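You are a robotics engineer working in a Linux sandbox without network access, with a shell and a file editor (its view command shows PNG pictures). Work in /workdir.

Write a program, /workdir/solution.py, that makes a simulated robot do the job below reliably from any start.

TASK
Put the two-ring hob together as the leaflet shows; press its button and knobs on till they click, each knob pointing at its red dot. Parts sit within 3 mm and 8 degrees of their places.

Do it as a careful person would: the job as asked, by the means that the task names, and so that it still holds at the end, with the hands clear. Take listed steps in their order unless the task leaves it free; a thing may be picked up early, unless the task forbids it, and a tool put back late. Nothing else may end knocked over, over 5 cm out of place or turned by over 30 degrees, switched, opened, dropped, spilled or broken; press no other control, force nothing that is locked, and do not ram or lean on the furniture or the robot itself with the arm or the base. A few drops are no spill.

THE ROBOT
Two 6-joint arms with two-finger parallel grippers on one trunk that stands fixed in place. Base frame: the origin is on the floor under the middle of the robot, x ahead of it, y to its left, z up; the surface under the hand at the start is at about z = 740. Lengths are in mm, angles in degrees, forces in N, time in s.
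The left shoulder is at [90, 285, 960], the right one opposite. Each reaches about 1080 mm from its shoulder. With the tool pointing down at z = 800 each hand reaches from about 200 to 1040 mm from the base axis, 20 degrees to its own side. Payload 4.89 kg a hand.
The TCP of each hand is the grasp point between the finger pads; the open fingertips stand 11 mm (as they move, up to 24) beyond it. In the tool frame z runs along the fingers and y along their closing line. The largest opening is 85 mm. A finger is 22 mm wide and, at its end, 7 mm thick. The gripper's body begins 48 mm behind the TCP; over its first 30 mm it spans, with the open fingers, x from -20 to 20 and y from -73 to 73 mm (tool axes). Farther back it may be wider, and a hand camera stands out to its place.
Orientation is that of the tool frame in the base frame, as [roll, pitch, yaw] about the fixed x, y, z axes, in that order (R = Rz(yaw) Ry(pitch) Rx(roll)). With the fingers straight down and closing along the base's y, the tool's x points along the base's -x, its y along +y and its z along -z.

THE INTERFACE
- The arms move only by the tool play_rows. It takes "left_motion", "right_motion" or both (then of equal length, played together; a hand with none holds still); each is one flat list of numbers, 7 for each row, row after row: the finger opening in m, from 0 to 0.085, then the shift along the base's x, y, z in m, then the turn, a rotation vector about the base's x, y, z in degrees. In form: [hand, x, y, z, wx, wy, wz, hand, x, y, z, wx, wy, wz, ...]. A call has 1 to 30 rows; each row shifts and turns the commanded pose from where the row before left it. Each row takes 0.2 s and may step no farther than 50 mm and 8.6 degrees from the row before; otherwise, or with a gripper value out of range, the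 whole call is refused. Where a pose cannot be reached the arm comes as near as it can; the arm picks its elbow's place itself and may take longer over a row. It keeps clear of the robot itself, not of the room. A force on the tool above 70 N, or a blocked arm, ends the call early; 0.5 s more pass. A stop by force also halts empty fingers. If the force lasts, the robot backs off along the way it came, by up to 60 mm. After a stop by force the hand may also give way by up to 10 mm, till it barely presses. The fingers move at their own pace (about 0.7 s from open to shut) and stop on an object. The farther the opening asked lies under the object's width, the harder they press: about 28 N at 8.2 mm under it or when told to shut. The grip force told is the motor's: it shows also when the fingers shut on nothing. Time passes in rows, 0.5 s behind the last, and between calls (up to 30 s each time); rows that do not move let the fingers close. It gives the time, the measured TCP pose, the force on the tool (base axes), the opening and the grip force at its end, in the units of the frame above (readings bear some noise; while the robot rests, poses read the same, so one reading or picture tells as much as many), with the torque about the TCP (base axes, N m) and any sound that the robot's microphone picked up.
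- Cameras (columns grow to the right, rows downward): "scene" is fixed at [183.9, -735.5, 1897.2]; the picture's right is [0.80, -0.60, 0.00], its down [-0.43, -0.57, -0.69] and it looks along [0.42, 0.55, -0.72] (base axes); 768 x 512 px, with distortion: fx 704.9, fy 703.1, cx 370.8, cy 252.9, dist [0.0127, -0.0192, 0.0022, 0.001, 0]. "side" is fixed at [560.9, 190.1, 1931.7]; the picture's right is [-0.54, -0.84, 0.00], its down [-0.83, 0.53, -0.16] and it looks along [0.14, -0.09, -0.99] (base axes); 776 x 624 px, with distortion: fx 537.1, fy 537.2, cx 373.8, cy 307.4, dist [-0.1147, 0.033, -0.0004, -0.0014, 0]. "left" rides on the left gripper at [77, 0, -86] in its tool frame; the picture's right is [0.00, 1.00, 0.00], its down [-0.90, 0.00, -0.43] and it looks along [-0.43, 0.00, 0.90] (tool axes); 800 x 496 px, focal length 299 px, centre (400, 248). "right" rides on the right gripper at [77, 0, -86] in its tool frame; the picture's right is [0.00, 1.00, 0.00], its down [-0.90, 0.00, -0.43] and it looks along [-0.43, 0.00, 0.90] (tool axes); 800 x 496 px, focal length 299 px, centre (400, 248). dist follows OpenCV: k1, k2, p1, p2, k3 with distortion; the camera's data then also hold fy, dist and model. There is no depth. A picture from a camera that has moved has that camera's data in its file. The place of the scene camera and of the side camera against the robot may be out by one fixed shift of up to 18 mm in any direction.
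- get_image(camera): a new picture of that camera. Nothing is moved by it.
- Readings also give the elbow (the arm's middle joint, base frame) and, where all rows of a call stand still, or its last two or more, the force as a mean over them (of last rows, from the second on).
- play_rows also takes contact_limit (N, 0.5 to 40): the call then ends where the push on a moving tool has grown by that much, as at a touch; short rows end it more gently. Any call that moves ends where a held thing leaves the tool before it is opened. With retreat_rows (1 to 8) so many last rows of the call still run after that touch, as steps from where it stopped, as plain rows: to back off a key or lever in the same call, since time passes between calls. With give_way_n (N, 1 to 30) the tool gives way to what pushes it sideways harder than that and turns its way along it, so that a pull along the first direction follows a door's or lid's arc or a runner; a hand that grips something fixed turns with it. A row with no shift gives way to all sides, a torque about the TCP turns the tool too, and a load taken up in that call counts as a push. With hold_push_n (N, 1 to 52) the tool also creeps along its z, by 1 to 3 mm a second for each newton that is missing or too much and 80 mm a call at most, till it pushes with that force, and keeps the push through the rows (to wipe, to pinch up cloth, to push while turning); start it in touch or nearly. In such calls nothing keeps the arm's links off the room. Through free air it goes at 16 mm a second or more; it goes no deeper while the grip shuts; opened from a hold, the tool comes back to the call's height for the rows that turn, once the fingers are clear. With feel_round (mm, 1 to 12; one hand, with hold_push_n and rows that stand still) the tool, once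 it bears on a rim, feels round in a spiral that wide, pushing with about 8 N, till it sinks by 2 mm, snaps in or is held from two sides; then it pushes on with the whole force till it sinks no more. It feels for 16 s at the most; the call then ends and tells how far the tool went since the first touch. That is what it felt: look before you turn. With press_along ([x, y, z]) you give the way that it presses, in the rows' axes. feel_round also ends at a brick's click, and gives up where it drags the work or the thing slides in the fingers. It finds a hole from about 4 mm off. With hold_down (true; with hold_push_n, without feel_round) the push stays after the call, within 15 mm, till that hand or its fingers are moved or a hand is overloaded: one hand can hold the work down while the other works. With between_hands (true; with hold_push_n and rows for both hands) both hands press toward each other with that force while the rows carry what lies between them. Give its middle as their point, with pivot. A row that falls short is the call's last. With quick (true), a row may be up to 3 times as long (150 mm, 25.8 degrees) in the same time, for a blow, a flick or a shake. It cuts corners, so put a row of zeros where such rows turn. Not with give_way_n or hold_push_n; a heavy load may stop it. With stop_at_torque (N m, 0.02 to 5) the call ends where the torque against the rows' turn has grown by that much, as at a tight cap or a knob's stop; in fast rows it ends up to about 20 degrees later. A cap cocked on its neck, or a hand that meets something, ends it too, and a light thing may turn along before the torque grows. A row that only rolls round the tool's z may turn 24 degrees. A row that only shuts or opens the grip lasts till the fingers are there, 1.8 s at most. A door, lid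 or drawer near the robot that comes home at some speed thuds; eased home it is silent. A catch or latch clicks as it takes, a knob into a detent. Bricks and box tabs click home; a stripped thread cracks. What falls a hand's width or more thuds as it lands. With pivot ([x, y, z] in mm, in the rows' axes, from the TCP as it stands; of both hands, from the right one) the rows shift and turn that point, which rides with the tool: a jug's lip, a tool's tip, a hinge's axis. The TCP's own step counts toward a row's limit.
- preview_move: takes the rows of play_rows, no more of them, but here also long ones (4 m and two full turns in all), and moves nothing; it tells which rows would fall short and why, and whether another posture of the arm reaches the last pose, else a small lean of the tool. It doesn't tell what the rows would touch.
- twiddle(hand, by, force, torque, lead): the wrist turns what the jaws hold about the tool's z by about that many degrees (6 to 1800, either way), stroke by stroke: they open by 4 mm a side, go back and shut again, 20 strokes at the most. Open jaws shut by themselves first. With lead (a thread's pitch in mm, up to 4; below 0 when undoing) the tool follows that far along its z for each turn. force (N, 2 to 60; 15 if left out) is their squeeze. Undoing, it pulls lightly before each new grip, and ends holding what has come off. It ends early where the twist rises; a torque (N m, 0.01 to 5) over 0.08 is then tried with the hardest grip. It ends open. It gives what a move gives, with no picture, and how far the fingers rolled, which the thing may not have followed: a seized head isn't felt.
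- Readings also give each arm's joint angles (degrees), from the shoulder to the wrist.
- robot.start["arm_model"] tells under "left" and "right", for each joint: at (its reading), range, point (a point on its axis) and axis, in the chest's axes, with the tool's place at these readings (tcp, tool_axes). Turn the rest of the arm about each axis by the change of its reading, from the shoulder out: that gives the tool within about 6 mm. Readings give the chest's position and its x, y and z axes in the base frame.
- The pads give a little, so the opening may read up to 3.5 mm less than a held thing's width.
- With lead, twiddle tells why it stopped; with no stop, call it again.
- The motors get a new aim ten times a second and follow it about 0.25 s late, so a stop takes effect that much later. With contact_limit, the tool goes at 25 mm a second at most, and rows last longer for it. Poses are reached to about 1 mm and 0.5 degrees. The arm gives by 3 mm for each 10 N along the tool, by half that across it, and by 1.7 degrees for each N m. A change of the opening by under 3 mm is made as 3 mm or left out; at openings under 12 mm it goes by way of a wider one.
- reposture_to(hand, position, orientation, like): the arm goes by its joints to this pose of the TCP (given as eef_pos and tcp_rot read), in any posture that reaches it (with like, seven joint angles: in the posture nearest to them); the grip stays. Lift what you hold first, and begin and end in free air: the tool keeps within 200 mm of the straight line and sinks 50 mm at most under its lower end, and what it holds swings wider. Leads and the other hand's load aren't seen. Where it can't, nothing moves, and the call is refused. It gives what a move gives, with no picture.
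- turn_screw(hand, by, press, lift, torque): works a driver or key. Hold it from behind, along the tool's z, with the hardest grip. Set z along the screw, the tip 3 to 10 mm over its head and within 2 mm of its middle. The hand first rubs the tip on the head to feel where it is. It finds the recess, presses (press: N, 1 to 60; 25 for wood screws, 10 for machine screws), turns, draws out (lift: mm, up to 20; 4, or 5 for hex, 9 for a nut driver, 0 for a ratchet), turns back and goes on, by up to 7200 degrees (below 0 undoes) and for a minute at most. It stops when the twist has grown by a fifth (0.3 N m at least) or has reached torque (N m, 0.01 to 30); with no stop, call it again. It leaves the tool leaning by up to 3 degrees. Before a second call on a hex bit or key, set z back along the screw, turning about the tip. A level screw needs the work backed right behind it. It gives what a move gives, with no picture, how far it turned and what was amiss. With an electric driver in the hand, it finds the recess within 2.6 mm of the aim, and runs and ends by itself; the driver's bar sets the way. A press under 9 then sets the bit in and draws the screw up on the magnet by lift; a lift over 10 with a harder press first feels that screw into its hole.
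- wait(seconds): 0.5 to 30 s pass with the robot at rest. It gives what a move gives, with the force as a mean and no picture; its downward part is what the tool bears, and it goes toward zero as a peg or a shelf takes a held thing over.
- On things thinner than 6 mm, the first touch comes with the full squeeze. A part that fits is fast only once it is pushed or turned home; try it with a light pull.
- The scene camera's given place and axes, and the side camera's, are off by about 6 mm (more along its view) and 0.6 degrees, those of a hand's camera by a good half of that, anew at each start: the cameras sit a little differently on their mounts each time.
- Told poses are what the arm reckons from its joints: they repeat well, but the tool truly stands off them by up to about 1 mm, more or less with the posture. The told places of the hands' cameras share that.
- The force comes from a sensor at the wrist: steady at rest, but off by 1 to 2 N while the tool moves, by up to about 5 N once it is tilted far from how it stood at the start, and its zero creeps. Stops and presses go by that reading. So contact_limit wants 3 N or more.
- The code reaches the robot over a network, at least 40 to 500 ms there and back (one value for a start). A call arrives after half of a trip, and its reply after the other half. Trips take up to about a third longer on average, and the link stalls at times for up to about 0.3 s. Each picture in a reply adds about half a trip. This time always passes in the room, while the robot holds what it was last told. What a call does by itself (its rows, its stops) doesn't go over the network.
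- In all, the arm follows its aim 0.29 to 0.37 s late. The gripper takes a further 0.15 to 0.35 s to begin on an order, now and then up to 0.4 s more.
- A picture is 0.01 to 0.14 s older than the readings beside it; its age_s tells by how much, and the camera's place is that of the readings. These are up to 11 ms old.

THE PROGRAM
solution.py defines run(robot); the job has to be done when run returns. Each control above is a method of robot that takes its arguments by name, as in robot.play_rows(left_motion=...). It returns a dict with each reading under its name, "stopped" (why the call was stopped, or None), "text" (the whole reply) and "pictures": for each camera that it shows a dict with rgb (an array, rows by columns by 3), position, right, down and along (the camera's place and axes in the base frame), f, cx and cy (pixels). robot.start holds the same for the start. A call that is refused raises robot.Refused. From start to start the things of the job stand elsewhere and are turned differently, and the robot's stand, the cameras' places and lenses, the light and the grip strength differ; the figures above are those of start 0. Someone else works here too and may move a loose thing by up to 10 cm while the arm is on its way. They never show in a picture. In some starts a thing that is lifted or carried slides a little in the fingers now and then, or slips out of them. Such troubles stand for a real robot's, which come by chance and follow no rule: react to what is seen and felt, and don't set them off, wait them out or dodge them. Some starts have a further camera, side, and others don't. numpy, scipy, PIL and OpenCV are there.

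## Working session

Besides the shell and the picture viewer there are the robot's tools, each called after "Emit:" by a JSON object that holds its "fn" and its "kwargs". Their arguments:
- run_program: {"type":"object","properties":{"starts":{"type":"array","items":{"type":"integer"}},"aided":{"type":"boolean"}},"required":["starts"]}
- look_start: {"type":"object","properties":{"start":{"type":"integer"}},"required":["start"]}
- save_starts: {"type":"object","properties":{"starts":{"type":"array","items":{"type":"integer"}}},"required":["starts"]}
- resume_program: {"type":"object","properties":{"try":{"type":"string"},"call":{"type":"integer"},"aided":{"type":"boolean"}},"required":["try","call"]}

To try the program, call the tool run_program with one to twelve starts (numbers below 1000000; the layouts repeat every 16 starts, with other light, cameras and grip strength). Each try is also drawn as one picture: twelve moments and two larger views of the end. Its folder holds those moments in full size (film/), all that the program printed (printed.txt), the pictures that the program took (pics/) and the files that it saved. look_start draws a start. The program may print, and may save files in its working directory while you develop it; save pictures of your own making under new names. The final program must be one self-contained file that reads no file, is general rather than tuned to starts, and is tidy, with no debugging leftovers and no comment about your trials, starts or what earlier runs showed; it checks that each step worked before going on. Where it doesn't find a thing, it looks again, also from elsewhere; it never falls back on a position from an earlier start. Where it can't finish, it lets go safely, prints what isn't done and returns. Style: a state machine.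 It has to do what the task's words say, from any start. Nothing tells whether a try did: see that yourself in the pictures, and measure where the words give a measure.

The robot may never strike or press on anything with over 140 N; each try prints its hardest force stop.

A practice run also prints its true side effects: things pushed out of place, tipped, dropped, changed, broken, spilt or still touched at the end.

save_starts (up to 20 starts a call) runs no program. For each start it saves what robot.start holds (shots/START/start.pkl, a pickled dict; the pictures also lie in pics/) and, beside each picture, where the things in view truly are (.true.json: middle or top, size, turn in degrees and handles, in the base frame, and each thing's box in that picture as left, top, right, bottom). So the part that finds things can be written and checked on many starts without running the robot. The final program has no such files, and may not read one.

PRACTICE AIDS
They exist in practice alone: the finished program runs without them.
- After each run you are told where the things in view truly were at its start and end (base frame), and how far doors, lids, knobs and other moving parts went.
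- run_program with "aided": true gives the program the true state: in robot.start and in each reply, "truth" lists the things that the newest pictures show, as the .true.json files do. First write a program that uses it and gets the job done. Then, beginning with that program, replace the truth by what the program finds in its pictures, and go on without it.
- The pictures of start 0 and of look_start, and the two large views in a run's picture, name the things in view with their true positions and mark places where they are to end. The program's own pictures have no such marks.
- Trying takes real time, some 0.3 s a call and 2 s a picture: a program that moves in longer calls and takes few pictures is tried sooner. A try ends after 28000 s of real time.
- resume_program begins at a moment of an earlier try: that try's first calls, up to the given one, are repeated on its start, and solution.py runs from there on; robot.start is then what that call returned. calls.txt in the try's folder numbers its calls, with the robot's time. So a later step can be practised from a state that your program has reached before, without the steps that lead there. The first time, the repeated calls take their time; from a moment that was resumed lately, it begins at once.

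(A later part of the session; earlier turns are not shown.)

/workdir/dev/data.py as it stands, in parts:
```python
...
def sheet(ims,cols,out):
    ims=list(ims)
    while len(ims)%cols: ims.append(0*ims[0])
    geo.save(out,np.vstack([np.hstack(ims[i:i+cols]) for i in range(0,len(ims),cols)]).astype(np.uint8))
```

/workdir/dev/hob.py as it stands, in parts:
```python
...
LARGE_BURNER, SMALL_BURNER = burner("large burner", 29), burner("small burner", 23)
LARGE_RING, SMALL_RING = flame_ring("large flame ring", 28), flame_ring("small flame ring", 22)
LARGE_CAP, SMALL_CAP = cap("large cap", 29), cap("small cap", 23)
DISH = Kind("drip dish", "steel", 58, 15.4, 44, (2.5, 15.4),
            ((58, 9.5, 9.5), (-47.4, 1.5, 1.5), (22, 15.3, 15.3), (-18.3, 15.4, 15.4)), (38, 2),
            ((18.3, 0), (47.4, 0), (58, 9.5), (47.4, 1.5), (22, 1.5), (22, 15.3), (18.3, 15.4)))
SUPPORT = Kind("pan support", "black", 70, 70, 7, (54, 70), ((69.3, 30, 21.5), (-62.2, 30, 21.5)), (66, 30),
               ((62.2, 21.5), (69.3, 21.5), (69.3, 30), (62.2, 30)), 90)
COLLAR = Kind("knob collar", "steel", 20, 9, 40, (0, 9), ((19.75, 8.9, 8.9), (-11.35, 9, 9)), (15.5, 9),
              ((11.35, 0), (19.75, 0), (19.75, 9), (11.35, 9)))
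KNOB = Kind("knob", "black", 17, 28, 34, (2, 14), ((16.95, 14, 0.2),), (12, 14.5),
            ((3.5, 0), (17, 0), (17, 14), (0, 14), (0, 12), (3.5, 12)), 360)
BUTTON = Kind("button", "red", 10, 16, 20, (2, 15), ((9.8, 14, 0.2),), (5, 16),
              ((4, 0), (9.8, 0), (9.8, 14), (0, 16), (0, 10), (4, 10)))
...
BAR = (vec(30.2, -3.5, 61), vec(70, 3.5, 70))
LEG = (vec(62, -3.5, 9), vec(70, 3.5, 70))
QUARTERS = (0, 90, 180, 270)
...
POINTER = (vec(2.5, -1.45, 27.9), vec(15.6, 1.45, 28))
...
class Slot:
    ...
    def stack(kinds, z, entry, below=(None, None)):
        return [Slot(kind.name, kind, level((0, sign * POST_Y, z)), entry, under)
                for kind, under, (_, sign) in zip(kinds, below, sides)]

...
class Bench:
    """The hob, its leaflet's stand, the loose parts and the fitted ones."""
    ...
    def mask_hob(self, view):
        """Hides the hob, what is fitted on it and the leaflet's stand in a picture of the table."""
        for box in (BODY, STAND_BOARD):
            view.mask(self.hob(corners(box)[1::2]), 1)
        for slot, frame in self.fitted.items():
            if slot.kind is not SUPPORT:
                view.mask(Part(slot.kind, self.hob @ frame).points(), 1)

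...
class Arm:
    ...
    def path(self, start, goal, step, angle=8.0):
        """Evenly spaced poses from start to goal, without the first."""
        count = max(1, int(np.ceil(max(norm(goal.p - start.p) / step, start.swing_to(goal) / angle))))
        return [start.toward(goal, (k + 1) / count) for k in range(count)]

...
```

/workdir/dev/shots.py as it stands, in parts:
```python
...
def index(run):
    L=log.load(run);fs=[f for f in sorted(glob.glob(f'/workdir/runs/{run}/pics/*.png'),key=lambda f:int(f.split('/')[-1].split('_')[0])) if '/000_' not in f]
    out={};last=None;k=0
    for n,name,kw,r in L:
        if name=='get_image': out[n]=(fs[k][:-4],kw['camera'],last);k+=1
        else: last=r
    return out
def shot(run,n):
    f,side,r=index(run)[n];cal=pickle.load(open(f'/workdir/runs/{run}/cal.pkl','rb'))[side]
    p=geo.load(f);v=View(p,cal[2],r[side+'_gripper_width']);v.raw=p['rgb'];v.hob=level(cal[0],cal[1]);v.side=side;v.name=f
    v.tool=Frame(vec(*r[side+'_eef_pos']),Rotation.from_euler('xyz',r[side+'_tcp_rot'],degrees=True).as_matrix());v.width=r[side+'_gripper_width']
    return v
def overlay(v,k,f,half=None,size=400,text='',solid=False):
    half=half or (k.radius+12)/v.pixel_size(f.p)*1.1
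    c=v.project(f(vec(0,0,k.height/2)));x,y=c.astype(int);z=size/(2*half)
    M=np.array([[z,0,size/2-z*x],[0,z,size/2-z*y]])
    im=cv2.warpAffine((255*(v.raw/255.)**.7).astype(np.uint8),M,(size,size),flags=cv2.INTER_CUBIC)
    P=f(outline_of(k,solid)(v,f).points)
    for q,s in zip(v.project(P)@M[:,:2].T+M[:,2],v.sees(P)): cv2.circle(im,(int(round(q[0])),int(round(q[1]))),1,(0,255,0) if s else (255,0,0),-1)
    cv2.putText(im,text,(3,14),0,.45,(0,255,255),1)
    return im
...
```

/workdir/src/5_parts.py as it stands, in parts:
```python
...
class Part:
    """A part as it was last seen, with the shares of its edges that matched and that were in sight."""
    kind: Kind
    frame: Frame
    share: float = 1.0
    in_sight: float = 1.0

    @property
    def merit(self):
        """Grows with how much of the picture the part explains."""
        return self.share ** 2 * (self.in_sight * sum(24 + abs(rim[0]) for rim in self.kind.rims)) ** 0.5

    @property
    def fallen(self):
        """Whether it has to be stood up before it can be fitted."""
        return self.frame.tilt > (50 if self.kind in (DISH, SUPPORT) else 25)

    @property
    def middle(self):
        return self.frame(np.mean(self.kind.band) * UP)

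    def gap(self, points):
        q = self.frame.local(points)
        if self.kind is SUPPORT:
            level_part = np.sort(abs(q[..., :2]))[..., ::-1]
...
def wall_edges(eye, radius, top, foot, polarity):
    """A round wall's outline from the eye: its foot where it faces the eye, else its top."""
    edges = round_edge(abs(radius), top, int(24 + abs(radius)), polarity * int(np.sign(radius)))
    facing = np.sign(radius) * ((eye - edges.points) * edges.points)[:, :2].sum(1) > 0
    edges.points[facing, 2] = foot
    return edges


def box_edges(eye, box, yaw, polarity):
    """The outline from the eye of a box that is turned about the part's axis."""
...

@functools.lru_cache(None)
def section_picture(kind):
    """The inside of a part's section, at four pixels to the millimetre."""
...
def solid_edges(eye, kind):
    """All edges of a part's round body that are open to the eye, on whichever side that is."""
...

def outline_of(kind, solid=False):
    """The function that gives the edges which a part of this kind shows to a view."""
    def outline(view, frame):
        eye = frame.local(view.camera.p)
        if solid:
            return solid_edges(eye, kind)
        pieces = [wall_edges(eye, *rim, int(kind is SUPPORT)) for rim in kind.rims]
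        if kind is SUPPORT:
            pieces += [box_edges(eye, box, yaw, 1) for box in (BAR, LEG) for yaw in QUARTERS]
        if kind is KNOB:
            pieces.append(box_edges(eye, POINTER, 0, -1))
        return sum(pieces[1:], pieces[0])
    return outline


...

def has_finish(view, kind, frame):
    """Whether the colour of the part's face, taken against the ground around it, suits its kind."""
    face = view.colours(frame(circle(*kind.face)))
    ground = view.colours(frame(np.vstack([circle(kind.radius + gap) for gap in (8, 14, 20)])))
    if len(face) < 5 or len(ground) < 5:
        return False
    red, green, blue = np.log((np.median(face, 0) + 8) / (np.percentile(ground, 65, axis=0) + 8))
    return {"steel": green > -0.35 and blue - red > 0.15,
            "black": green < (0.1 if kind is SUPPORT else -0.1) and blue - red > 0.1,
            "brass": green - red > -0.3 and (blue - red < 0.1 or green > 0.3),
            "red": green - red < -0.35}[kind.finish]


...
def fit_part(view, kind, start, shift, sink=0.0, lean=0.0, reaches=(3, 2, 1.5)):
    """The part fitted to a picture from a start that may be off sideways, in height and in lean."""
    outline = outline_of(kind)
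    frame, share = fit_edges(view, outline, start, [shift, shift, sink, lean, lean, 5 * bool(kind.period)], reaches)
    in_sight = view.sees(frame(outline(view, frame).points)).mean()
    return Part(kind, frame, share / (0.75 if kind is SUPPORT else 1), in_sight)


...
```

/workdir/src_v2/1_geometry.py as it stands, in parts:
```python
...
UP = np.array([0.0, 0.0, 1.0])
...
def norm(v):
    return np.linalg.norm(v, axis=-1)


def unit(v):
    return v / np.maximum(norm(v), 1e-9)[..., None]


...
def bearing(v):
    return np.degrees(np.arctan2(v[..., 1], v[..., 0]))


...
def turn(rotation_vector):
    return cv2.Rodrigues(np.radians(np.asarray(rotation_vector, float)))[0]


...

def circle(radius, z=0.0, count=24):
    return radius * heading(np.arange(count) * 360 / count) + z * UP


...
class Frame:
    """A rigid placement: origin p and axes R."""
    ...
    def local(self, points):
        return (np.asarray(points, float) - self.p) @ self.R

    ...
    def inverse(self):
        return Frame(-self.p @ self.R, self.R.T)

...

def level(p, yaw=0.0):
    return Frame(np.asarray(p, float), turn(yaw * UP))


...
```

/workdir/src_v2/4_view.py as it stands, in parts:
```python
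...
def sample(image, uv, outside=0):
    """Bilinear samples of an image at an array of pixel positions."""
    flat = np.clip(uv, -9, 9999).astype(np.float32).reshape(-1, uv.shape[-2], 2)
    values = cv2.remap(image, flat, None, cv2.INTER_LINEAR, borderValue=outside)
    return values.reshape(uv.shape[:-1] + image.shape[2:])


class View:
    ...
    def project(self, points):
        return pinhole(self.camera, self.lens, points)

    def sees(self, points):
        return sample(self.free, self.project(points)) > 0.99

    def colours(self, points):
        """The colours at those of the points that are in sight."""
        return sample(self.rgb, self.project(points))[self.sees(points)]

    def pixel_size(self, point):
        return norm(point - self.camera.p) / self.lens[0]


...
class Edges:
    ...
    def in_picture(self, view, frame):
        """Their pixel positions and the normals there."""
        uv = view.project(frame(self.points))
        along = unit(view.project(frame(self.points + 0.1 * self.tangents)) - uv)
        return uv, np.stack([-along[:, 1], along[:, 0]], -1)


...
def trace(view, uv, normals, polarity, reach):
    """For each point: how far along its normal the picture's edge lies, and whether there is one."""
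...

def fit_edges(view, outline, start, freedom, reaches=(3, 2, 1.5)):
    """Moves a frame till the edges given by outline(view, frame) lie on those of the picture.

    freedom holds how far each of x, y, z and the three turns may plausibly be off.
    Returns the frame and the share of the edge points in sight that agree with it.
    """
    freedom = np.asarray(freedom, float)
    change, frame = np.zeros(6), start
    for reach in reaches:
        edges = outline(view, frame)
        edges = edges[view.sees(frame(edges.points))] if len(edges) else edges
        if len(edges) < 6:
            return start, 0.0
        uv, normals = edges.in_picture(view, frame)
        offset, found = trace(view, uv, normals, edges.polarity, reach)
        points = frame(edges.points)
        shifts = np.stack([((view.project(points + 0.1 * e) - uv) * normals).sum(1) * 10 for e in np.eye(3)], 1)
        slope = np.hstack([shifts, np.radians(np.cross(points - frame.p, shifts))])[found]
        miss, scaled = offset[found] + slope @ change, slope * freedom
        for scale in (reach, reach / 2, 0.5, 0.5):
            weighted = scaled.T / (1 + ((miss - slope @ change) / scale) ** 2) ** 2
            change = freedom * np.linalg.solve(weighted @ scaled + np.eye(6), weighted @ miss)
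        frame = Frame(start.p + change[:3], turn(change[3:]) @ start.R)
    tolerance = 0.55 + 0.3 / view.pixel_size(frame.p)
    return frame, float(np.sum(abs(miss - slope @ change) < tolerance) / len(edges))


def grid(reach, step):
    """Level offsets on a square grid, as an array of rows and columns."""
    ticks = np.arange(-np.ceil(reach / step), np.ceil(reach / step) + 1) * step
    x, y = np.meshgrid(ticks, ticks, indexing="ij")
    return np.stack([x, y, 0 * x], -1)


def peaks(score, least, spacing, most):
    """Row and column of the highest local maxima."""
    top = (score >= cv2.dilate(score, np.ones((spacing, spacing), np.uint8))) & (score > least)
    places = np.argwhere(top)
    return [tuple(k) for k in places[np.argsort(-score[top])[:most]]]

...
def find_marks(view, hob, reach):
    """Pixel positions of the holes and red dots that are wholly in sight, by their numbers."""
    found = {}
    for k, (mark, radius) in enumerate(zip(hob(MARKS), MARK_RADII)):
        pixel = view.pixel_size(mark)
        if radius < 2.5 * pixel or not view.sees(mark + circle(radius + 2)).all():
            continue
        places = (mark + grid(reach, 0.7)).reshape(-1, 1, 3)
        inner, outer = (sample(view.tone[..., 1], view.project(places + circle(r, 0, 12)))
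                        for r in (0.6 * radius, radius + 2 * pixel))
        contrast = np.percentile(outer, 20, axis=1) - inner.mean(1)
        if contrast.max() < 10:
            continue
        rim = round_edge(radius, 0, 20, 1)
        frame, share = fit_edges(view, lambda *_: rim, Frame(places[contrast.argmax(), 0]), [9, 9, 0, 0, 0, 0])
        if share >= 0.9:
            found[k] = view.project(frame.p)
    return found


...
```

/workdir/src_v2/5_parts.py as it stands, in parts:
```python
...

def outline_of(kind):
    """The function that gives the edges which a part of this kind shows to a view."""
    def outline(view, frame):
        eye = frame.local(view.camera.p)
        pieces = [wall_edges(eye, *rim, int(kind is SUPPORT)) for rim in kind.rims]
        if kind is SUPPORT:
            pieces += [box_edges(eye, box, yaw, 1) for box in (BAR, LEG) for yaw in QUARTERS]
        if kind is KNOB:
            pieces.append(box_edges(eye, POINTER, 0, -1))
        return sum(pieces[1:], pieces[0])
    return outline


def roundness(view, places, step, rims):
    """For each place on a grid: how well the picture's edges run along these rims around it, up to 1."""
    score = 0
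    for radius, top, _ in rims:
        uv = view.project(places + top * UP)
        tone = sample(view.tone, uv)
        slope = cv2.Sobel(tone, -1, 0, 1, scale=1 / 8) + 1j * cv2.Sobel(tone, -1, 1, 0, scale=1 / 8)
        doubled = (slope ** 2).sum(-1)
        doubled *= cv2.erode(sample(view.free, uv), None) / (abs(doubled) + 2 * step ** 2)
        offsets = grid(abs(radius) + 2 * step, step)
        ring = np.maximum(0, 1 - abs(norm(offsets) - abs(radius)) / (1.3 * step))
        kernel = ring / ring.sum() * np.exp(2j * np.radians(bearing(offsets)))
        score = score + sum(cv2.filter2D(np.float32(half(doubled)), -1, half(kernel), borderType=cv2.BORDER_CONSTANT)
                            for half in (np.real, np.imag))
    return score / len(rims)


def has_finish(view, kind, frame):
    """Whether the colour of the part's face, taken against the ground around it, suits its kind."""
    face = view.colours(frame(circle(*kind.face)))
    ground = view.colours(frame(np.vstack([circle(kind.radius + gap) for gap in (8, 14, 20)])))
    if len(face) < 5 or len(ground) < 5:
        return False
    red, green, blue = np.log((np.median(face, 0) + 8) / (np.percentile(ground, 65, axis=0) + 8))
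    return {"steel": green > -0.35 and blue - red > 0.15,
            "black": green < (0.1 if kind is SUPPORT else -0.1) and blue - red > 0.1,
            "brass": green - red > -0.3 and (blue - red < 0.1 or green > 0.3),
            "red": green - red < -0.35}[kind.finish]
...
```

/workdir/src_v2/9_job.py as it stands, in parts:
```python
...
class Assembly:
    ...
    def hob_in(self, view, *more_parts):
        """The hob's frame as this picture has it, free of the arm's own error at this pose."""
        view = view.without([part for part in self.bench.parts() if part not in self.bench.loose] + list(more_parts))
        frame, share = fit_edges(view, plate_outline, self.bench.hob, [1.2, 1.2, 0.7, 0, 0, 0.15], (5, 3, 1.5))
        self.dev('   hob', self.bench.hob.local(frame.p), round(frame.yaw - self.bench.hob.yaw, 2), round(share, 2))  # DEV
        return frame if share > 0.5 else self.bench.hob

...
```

View /workdir/v/a.png

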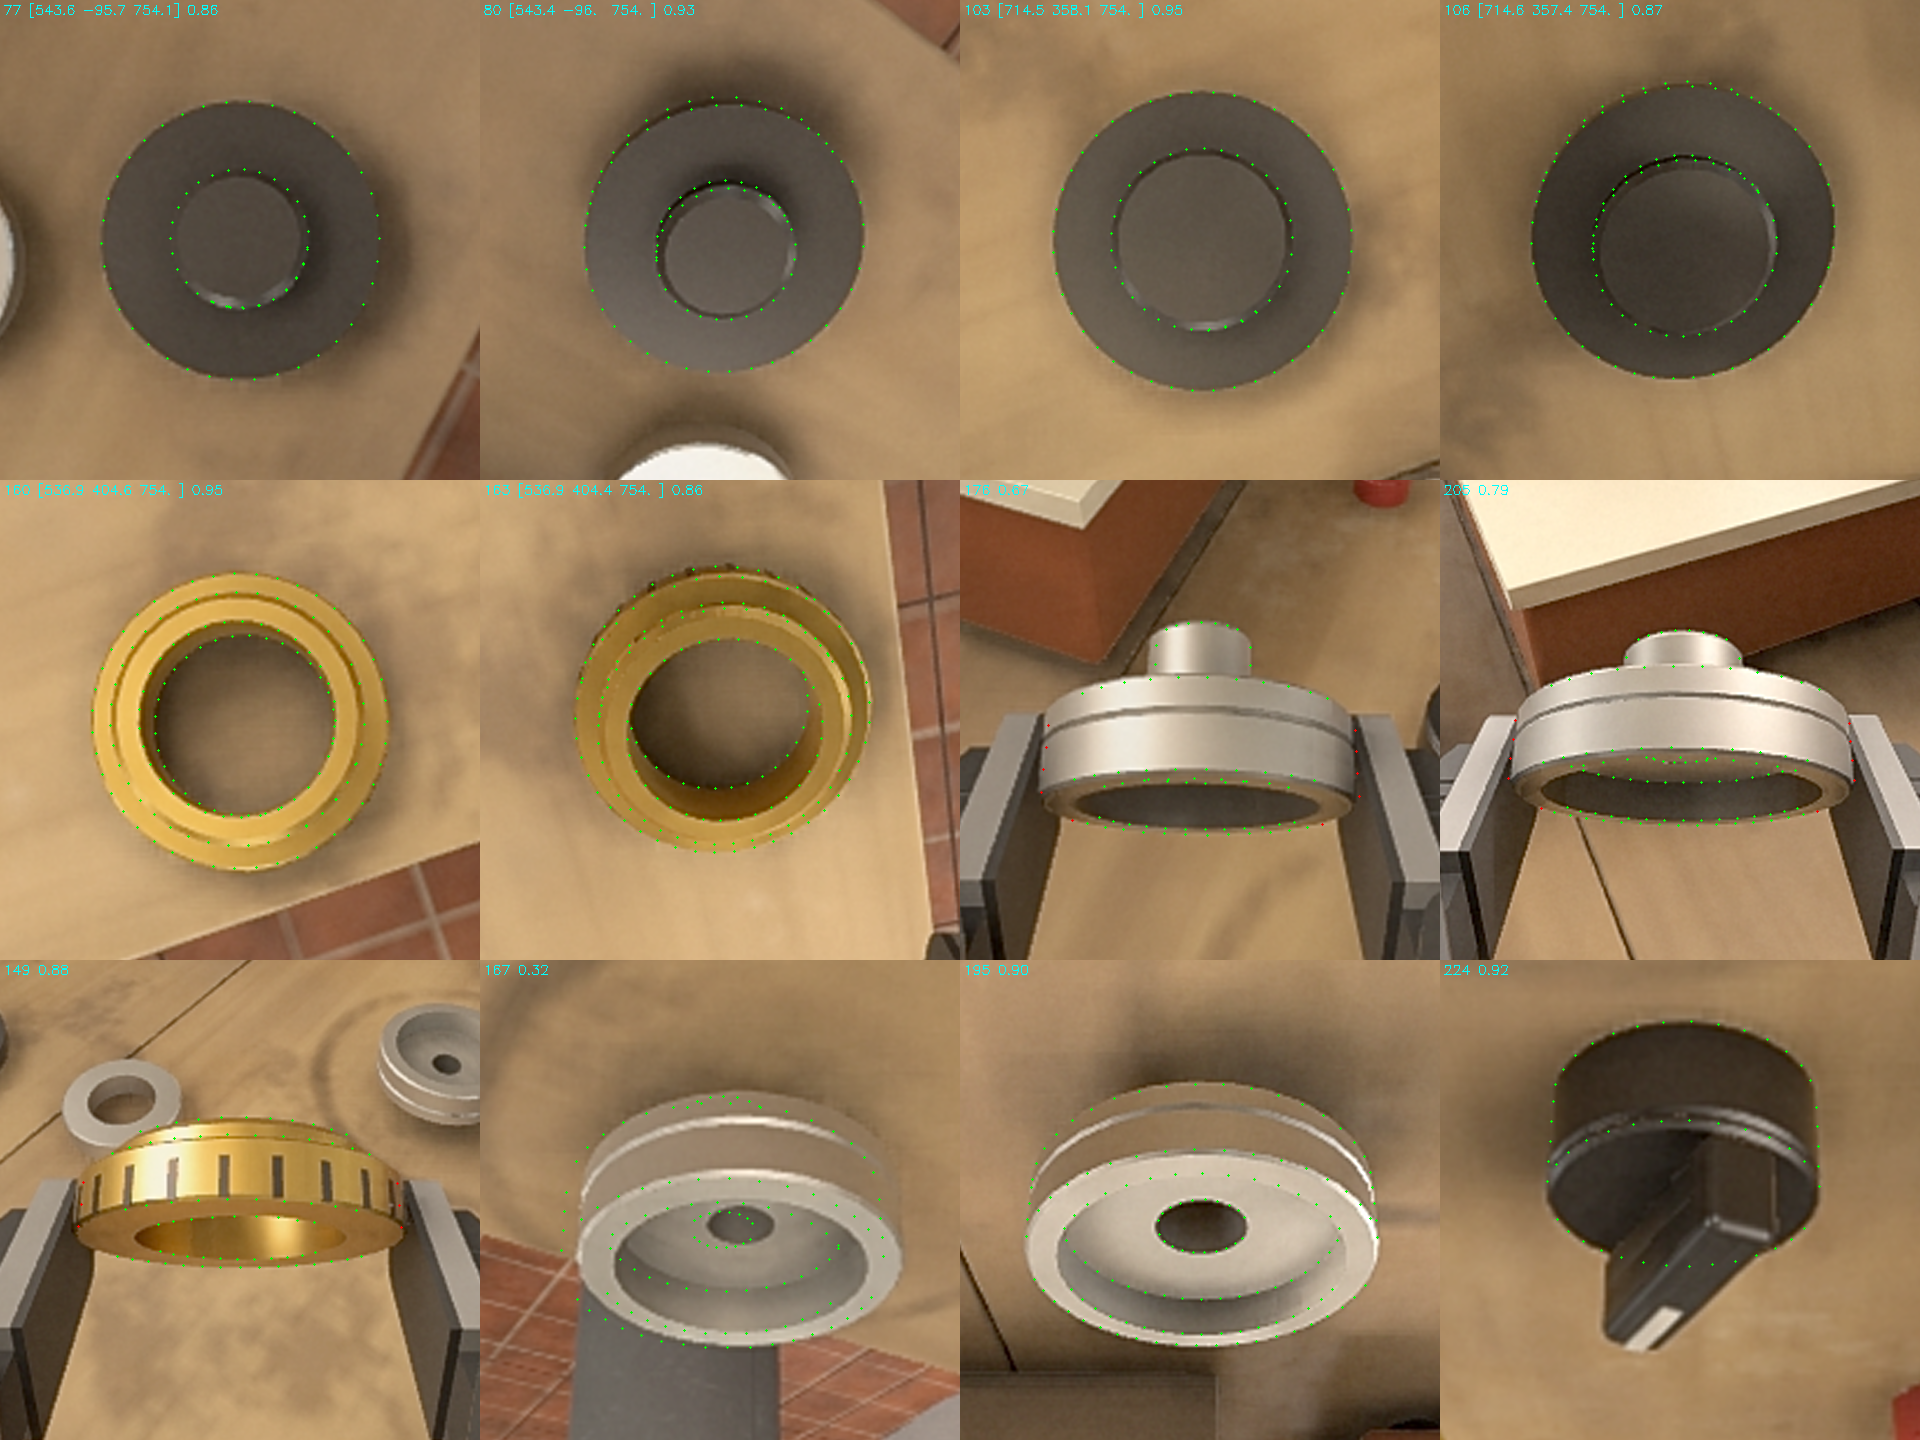

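```bash
cd /workdir && cat > dev/edit.py <<'E'
def sub(f,a,b):
    s=open('/workdir/src/'+f).read(); assert s.count(a)==1,(f,a,s.count(a)); open('/workdir/src/'+f,'w').write(s.replace(a,b))
def between(f,a,b,new):
    s=open('/workdir/src/'+f).read(); assert s.count(a)==1,(f,a,s.count(a)); i=s.index(a); j=s.index(b,i+1) if b else len(s)
    open('/workdir/src/'+f,'w').write(s[:i]+new+s[j:])
E
python3 - <<'E'
import sys; sys.path.insert(0,'dev')
from edit import *
between('4_view.py','def fit_edges(','def grid(','''def measure_edges(view, outline, frame, reach):
    """For the edge points in sight: how far off the picture has them (NaN if not at all),
    how they move with the frame's shifts and turns, and how near they count as agreeing; all in pixels."""
    edges = outline(view, frame)
    edges = edges[view.sees(frame(edges.points))] if len(edges) else edges
    if not len(edges):
        return np.zeros(0), np.zeros((0, 6)), np.zeros(0)
    uv, normals = edges.in_picture(view, frame)
    offset, found = trace(view, uv, normals, edges.polarity, reach)
    points = frame(edges.points)
    shifts = np.stack([((view.project(points + 0.1 * e) - uv) * normals).sum(1) * 10 for e in np.eye(3)], 1)
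    slope = np.hstack([shifts, np.radians(np.cross(points - frame.p, shifts))])
    return np.where(found, offset, np.nan), slope, 0.55 + 0.3 / view.pixel_size(points)


def fit_edges(views, outline, start, freedom, reaches=(3, 2, 1.5)):
    """Moves a frame till the edges given by outline(view, frame) lie on those of the pictures.

    freedom holds how far each of x, y, z and the three turns may plausibly be off.
    Returns the frame, the share of the edge points in sight that agree with it, and their number.
    """
    freedom = np.asarray(freedom, float)
    change, frame = np.zeros(6), start
    for reach in reaches:
        measures = [measure_edges(view, outline, frame, reach) for view in views]
        offset, slope, tolerance = map(np.concatenate, zip(*measures))
        if len(offset) < 6:
            return start, 0.0, 0
        miss, scaled = np.nan_to_num(offset, nan=999) + slope @ change, slope * freedom
        for scale in (reach, reach / 2, 0.5, 0.5):
            weighted = scaled.T / (1 + ((miss - slope @ change) / scale) ** 2) ** 2
            change = freedom * np.linalg.solve(weighted @ scaled + np.eye(6), weighted @ miss)
        frame = Frame(start.p + change[:3], turn(change[3:]) @ start.R)
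    return frame, float(np.mean(abs(miss - slope @ change) < tolerance)), len(offset)


''')
sub('4_view.py','''        frame, share = fit_edges(view, lambda *_: rim, Frame(places[contrast.argmax(), 0]), [9, 9, 0, 0, 0, 0])''',
'''        frame, share, _ = fit_edges([view], lambda *_: rim, Frame(places[contrast.argmax(), 0]), [9, 9, 0, 0, 0, 0])''')
sub('9_job.py','frame, share = fit_edges(view, plate_outline,','frame, share, _ = fit_edges([view], plate_outline,')
between('5_parts.py','def outline_of(','def has_finish(','''def outline_of(kind):
    """The function that gives the edges which a standing part of this kind shows to a view."""
    def outline(view, frame):
        eye = frame.local(view.camera.p)
        pieces = [wall_edges(eye, *rim, int(kind is SUPPORT)) for rim in kind.rims]
        if kind is SUPPORT:
            pieces += [box_edges(eye, box, yaw, 1) for box in (BAR, LEG) for yaw in QUARTERS]
        if kind is KNOB:
            pieces.append(box_edges(eye, POINTER, 0, -1))
        return sum(pieces[1:], pieces[0])
    return outline


def edge_field(view, places, step):
    """The picture's edges on a level grid, as complex numbers up to 1 whose angle is twice that of their normals."""
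    uv = view.project(places)
    tone = sample(view.tone, uv)
    slope = cv2.Sobel(tone, -1, 0, 1, scale=1 / 8) + 1j * cv2.Sobel(tone, -1, 1, 0, scale=1 / 8)
    doubled = (slope ** 2).sum(-1)
    return doubled * cv2.erode(sample(view.free, uv), None) / (abs(doubled) + 2 * step ** 2)


def match(edges, pattern):
    """How well a pattern of such edges agrees with a field of them, at each of its places."""
    return sum(cv2.filter2D(np.float32(half(edges)), -1, half(pattern), borderType=cv2.BORDER_CONSTANT)
               for half in (np.real, np.imag))


def roundness(view, places, step, rims):
    """For each place on a grid: how well the picture's edges run along these rims around it, up to 1."""
    score = 0
    for radius, top, _ in rims:
        offsets = grid(abs(radius) + 2 * step, step)
        ring = np.maximum(0, 1 - abs(norm(offsets) - abs(radius)) / (1.3 * step))
        pattern = ring / ring.sum() * np.exp(2j * np.radians(bearing(offsets)))
        score = score + match(edge_field(view, places + top * UP, step), pattern)
    return score / len(rims)


''')
sub('5_parts.py','frame, share = fit_edges(view, outline, start, [shift, shift, sink, lean, lean, 5 * bool(kind.period)], reaches)',
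'freedom = [shift, shift, sink, lean, lean, 5 * bool(kind.period)]\n    frame, share, _ = fit_edges([view], outline, start, freedom, reaches)')
sub('5_parts.py','ground = view.colours(frame(np.vstack([circle(kind.radius + gap) for gap in (8, 14, 20)])))','ground = view.colours(frame.p + np.vstack([circle(kind.radius + gap) for gap in (8, 14, 20)]))')
# move the solid model into its own section
s=open('src/5_parts.py').read()
i=s.index('@functools.lru_cache(None)\ndef section_picture'); j=s.index('def outline_of(')
solid=s[i:j]; open('src/5_parts.py','w').write(s[:i]+s[j:])
open('src/5_tumbled.py','w').write('''# ---------------------------------------------------------------- parts that may lie any way up

'''+solid+'''def fit_solid(views, kind, start, shift, swing, reaches=(5, 3, 2, 1.5)):
    """The part's round body fitted to pictures, and the evidence for it: what its agreeing edges outweigh the rest."""
    middle = Frame(np.mean(kind.band) * UP)

    def outline(view, frame):
        edges = solid_edges((frame @ middle.inverse()).local(view.camera.p), kind)
        return replace(edges, points=edges.points - middle.p)

    frame, share, count = fit_edges(views, outline, start @ middle, [shift] * 3 + [swing] * 3, reaches)
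    return Part(kind, frame @ middle.inverse(), share), count * (share - 0.55)


def turned_over(part):
    """The part's frame the other way up, with the faces for the fingers in the same place."""
    return part.frame @ Frame(sum(part.kind.band) * UP, turn([180, 0, 0]))


def attitudes(kind, step):
    """For ways in which a part may lie under a camera: its axes, and the pattern of its edges about its middle."""
    middle, size = np.mean(kind.band) * UP, int(kind.radius / step) + 14
    for tilt in range(0, 61 if kind is SUPPORT else 181, 12):
        tipped = turn([0, tilt, 0])
        edges = solid_edges(middle + 280 * tipped[2], kind)
        count = 1 + int(30 * np.sin(np.radians(tilt)))
        for yaw in np.arange(count) * 360 / count:
            axes = turn(yaw * UP) @ tipped
            points = (edges.points - middle) @ axes.T
            cells = np.round(points[:, :2] / (1 - points[:, 2:] / 280) / step).astype(int) + size
            pattern = np.zeros((2 * size + 1, 2 * size + 1), complex)
            np.add.at(pattern, tuple(cells.T), -np.exp(2j * np.radians(bearing(edges.tangents @ axes.T))))
            yield axes, pattern / len(edges) ** 0.5


def find_tumbled(view, kind, centre, reach):
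    """Likely frames of a part that lies any way up, with its middle at about centre's height; best first."""
    step = 1.4
    places = centre + grid(reach + kind.radius, step)
    edges = edge_field(view, places, step)
    edges = cv2.GaussianBlur(edges.real, (0, 0), 0.8) + 1j * cv2.GaussianBlur(edges.imag, (0, 0), 0.8)
    within = norm(places - centre) < reach
    guesses = []
    for axes, pattern in attitudes(kind, step):
        score = match(edges, pattern) * within
        guesses += [(score[peak], places[peak], axes) for peak in peaks(score, 0.3, 15, 5)]
    chosen = []
    for _, place, axes in sorted(guesses, key=lambda guess: -guess[0]):
        if len(chosen) < 100 and sum(norm(place - other.p) < 15 for other in chosen) < 8:
            chosen.append(Frame(place, turn(leaning(unit(view.camera.p - place))) @ axes))
    fits = [fit_solid([view], kind, frame @ Frame(-np.mean(kind.band) * UP), 5, 10) for frame in chosen]
    return sorted(fits, key=lambda fit: -fit[1])


''')
between('1_geometry.py','''    @property
    def lean(self):''','def level(','''    @property
    def lean(self):
        return leaning(self.R[:, 2])

    @property
    def tilt(self):
        return float(np.degrees(np.arccos(np.clip(self.R[2, 2], -1, 1))))


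''')
sub('1_geometry.py','def circle(','''def leaning(axis):
    """The rotation vector that takes the vertical to this axis."""
    return unit(np.cross(UP, axis)) * np.degrees(np.arccos(np.clip(axis[2], -1, 1)))


def circle(''')
s=open('dev/shots.py').read().replace("outline_of(k,solid)(v,f)","(solid_edges(f.local(v.camera.p),k) if solid else outline_of(k)(v,f))")
open('dev/shots.py','w').write(s)
E
./build.sh && cat > dev/t21.py <<'E'
from shots import *
import time
cases=[('013_start14',k,n,p) for k,n,p in ((SMALL_CAP,74,(544,-96)),(LARGE_CAP,100,(715,357)),(SMALL_RING,128,(596,-167)),(LARGE_RING,157,(537,404)),(SMALL_BURNER,184,(629,199)),(LARGE_BURNER,213,(693,-211)),(KNOB,240,(551,70)),(COLLAR,267,(548,46)),(BUTTON,267,(609,73)),(DISH,213,(615,-370)),(SUPPORT,213,(780,-384)))]
cases.append(('011_start10',SMALL_RING,401,(0,0)))
ims=[]
for run,k,n,p in cases:
    v=shot(run,n);d=v.camera.R[:,2];c=v.camera.p+d*(752-v.camera.p[2])/d[2];c[2]=740+np.mean(k.band)
    Bench(v.hob).mask_hob(v)
    t=time.time();F=find_tumbled(v,k,c,200)
    print(k.name,p,'%.1fs'%(time.time()-t))
    for q,e in F[:4]: print('    ',q.middle.round(),round(q.frame.tilt),round(q.share,2),round(e,1),has_finish(v,k,q.frame))
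    q=next((q for q,e in F if has_finish(v,k,q.frame)),F[0][0]);ims.append(overlay(v,k,q.frame,size=400,solid=True,text=f'{k.name} {q.frame.tilt:.0f} {q.share:.2f}'))
sheet(ims,4,'/workdir/v/a.png')
E
cd dev && python3 t21.py
```

```text
small cap (544, -96) 5.1s
     [544. -96. 748.] 8 0.96 21.4 True
     [544. -96. 748.] 8 0.96 21.4 True
     [544. -96. 747.] 8 0.92 18.9 True
     [544. -96. 748.] 171 0.73 17.2 True
large cap (715, 357) 5.6s
     [715. 358. 748.] 171 0.89 37.5 True
     [715. 358. 748.] 171 0.87 35.5 True
     [715. 358. 747.] 173 0.85 32.6 True
     [715. 358. 748.] 170 0.84 32.0 True
small flame ring (596, -167) 4.8s
     [ 597. -166.  749.] 11 0.95 35.9 True
     [ 597. -167.  749.] 10 0.91 32.9 True
     [ 597. -167.  749.] 12 0.91 32.9 True
     [ 597. -166.  749.] 13 0.9 31.9 True
large flame ring (537, 404) 5.9s
     [537. 405. 744.] 172 0.79 40.0 True
     [537. 405. 745.] 178 0.74 29.3 True
     [537. 405. 745.] 179 0.72 26.2 True
     [536. 405. 746.] 176 0.72 25.8 True
small burner (629, 199) 5.4s
     [631. 195. 760.] 44 0.78 27.1 False
     [630. 195. 760.] 44 0.76 24.3 False
     [631. 195. 758.] 41 0.74 23.7 False
     [500. 185. 762.] 69 0.79 18.6 False
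large burner (693, -211) 5.7s
     [ 697. -210.  761.] 37 0.94 60.6 True
     [ 697. -210.  761.] 37 0.91 56.6 True
     [ 698. -210.  760.] 36 0.91 56.1 True
     [ 695. -211.  762.] 61 0.74 30.1 True
knob (551, 70) 4.2s
     [585.   8. 746.] 5 0.96 20.0 True
     [585.   8. 746.] 5 0.94 19.5 True
     [581.  12. 747.] 114 0.87 16.4 True
     [443. 283. 747.] 123 0.87 16.4 False
knob collar (548, 46) 4.6s
     [488. 106. 745.] 80 0.81 14.3 False
     [488. 106. 745.] 100 0.81 14.3 False
     [479. 106. 745.] 100 0.81 14.3 False
     [479. 106. 745.] 80 0.81 14.3 False
button (609, 73) 3.6s
     [610.  74. 746.] 4 0.92 14.1 True
     [492. -25. 748.] 109 0.86 13.8 False
     [492. -25. 748.] 108 0.86 13.8 False
     [492.  57. 748.] 92 0.86 13.8 False
drip dish (615, -370) 4.1s
     [ 616. -371.  748.] 0 0.96 88.6 True
     [ 616. -371.  748.] 0 0.96 88.6 True
     [ 616. -371.  748.] 0 0.96 88.2 True
     [ 616. -371.  748.] 0 0.95 87.5 True
pan support (780, -384) 2.0s
     [ 779. -384.  804.] 4 0.55 1.0 True
     [ 590. -341.  804.] 51 0.49 -11.5 True
     [ 641. -381.  805.] 43 0.45 -17.9 True
     [ 593. -334.  805.] 57 0.46 -19.3 True
small flame ring (0, 0) 4.8s
     [ 643. -334.  743.] 169 0.76 29.9 True
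     [ 644. -333.  744.] 179 0.74 27.8 True
     [ 642. -335.  746.] 149 0.72 20.8 True
     [ 644. -334.  745.] 171 0.69 20.3 True
```

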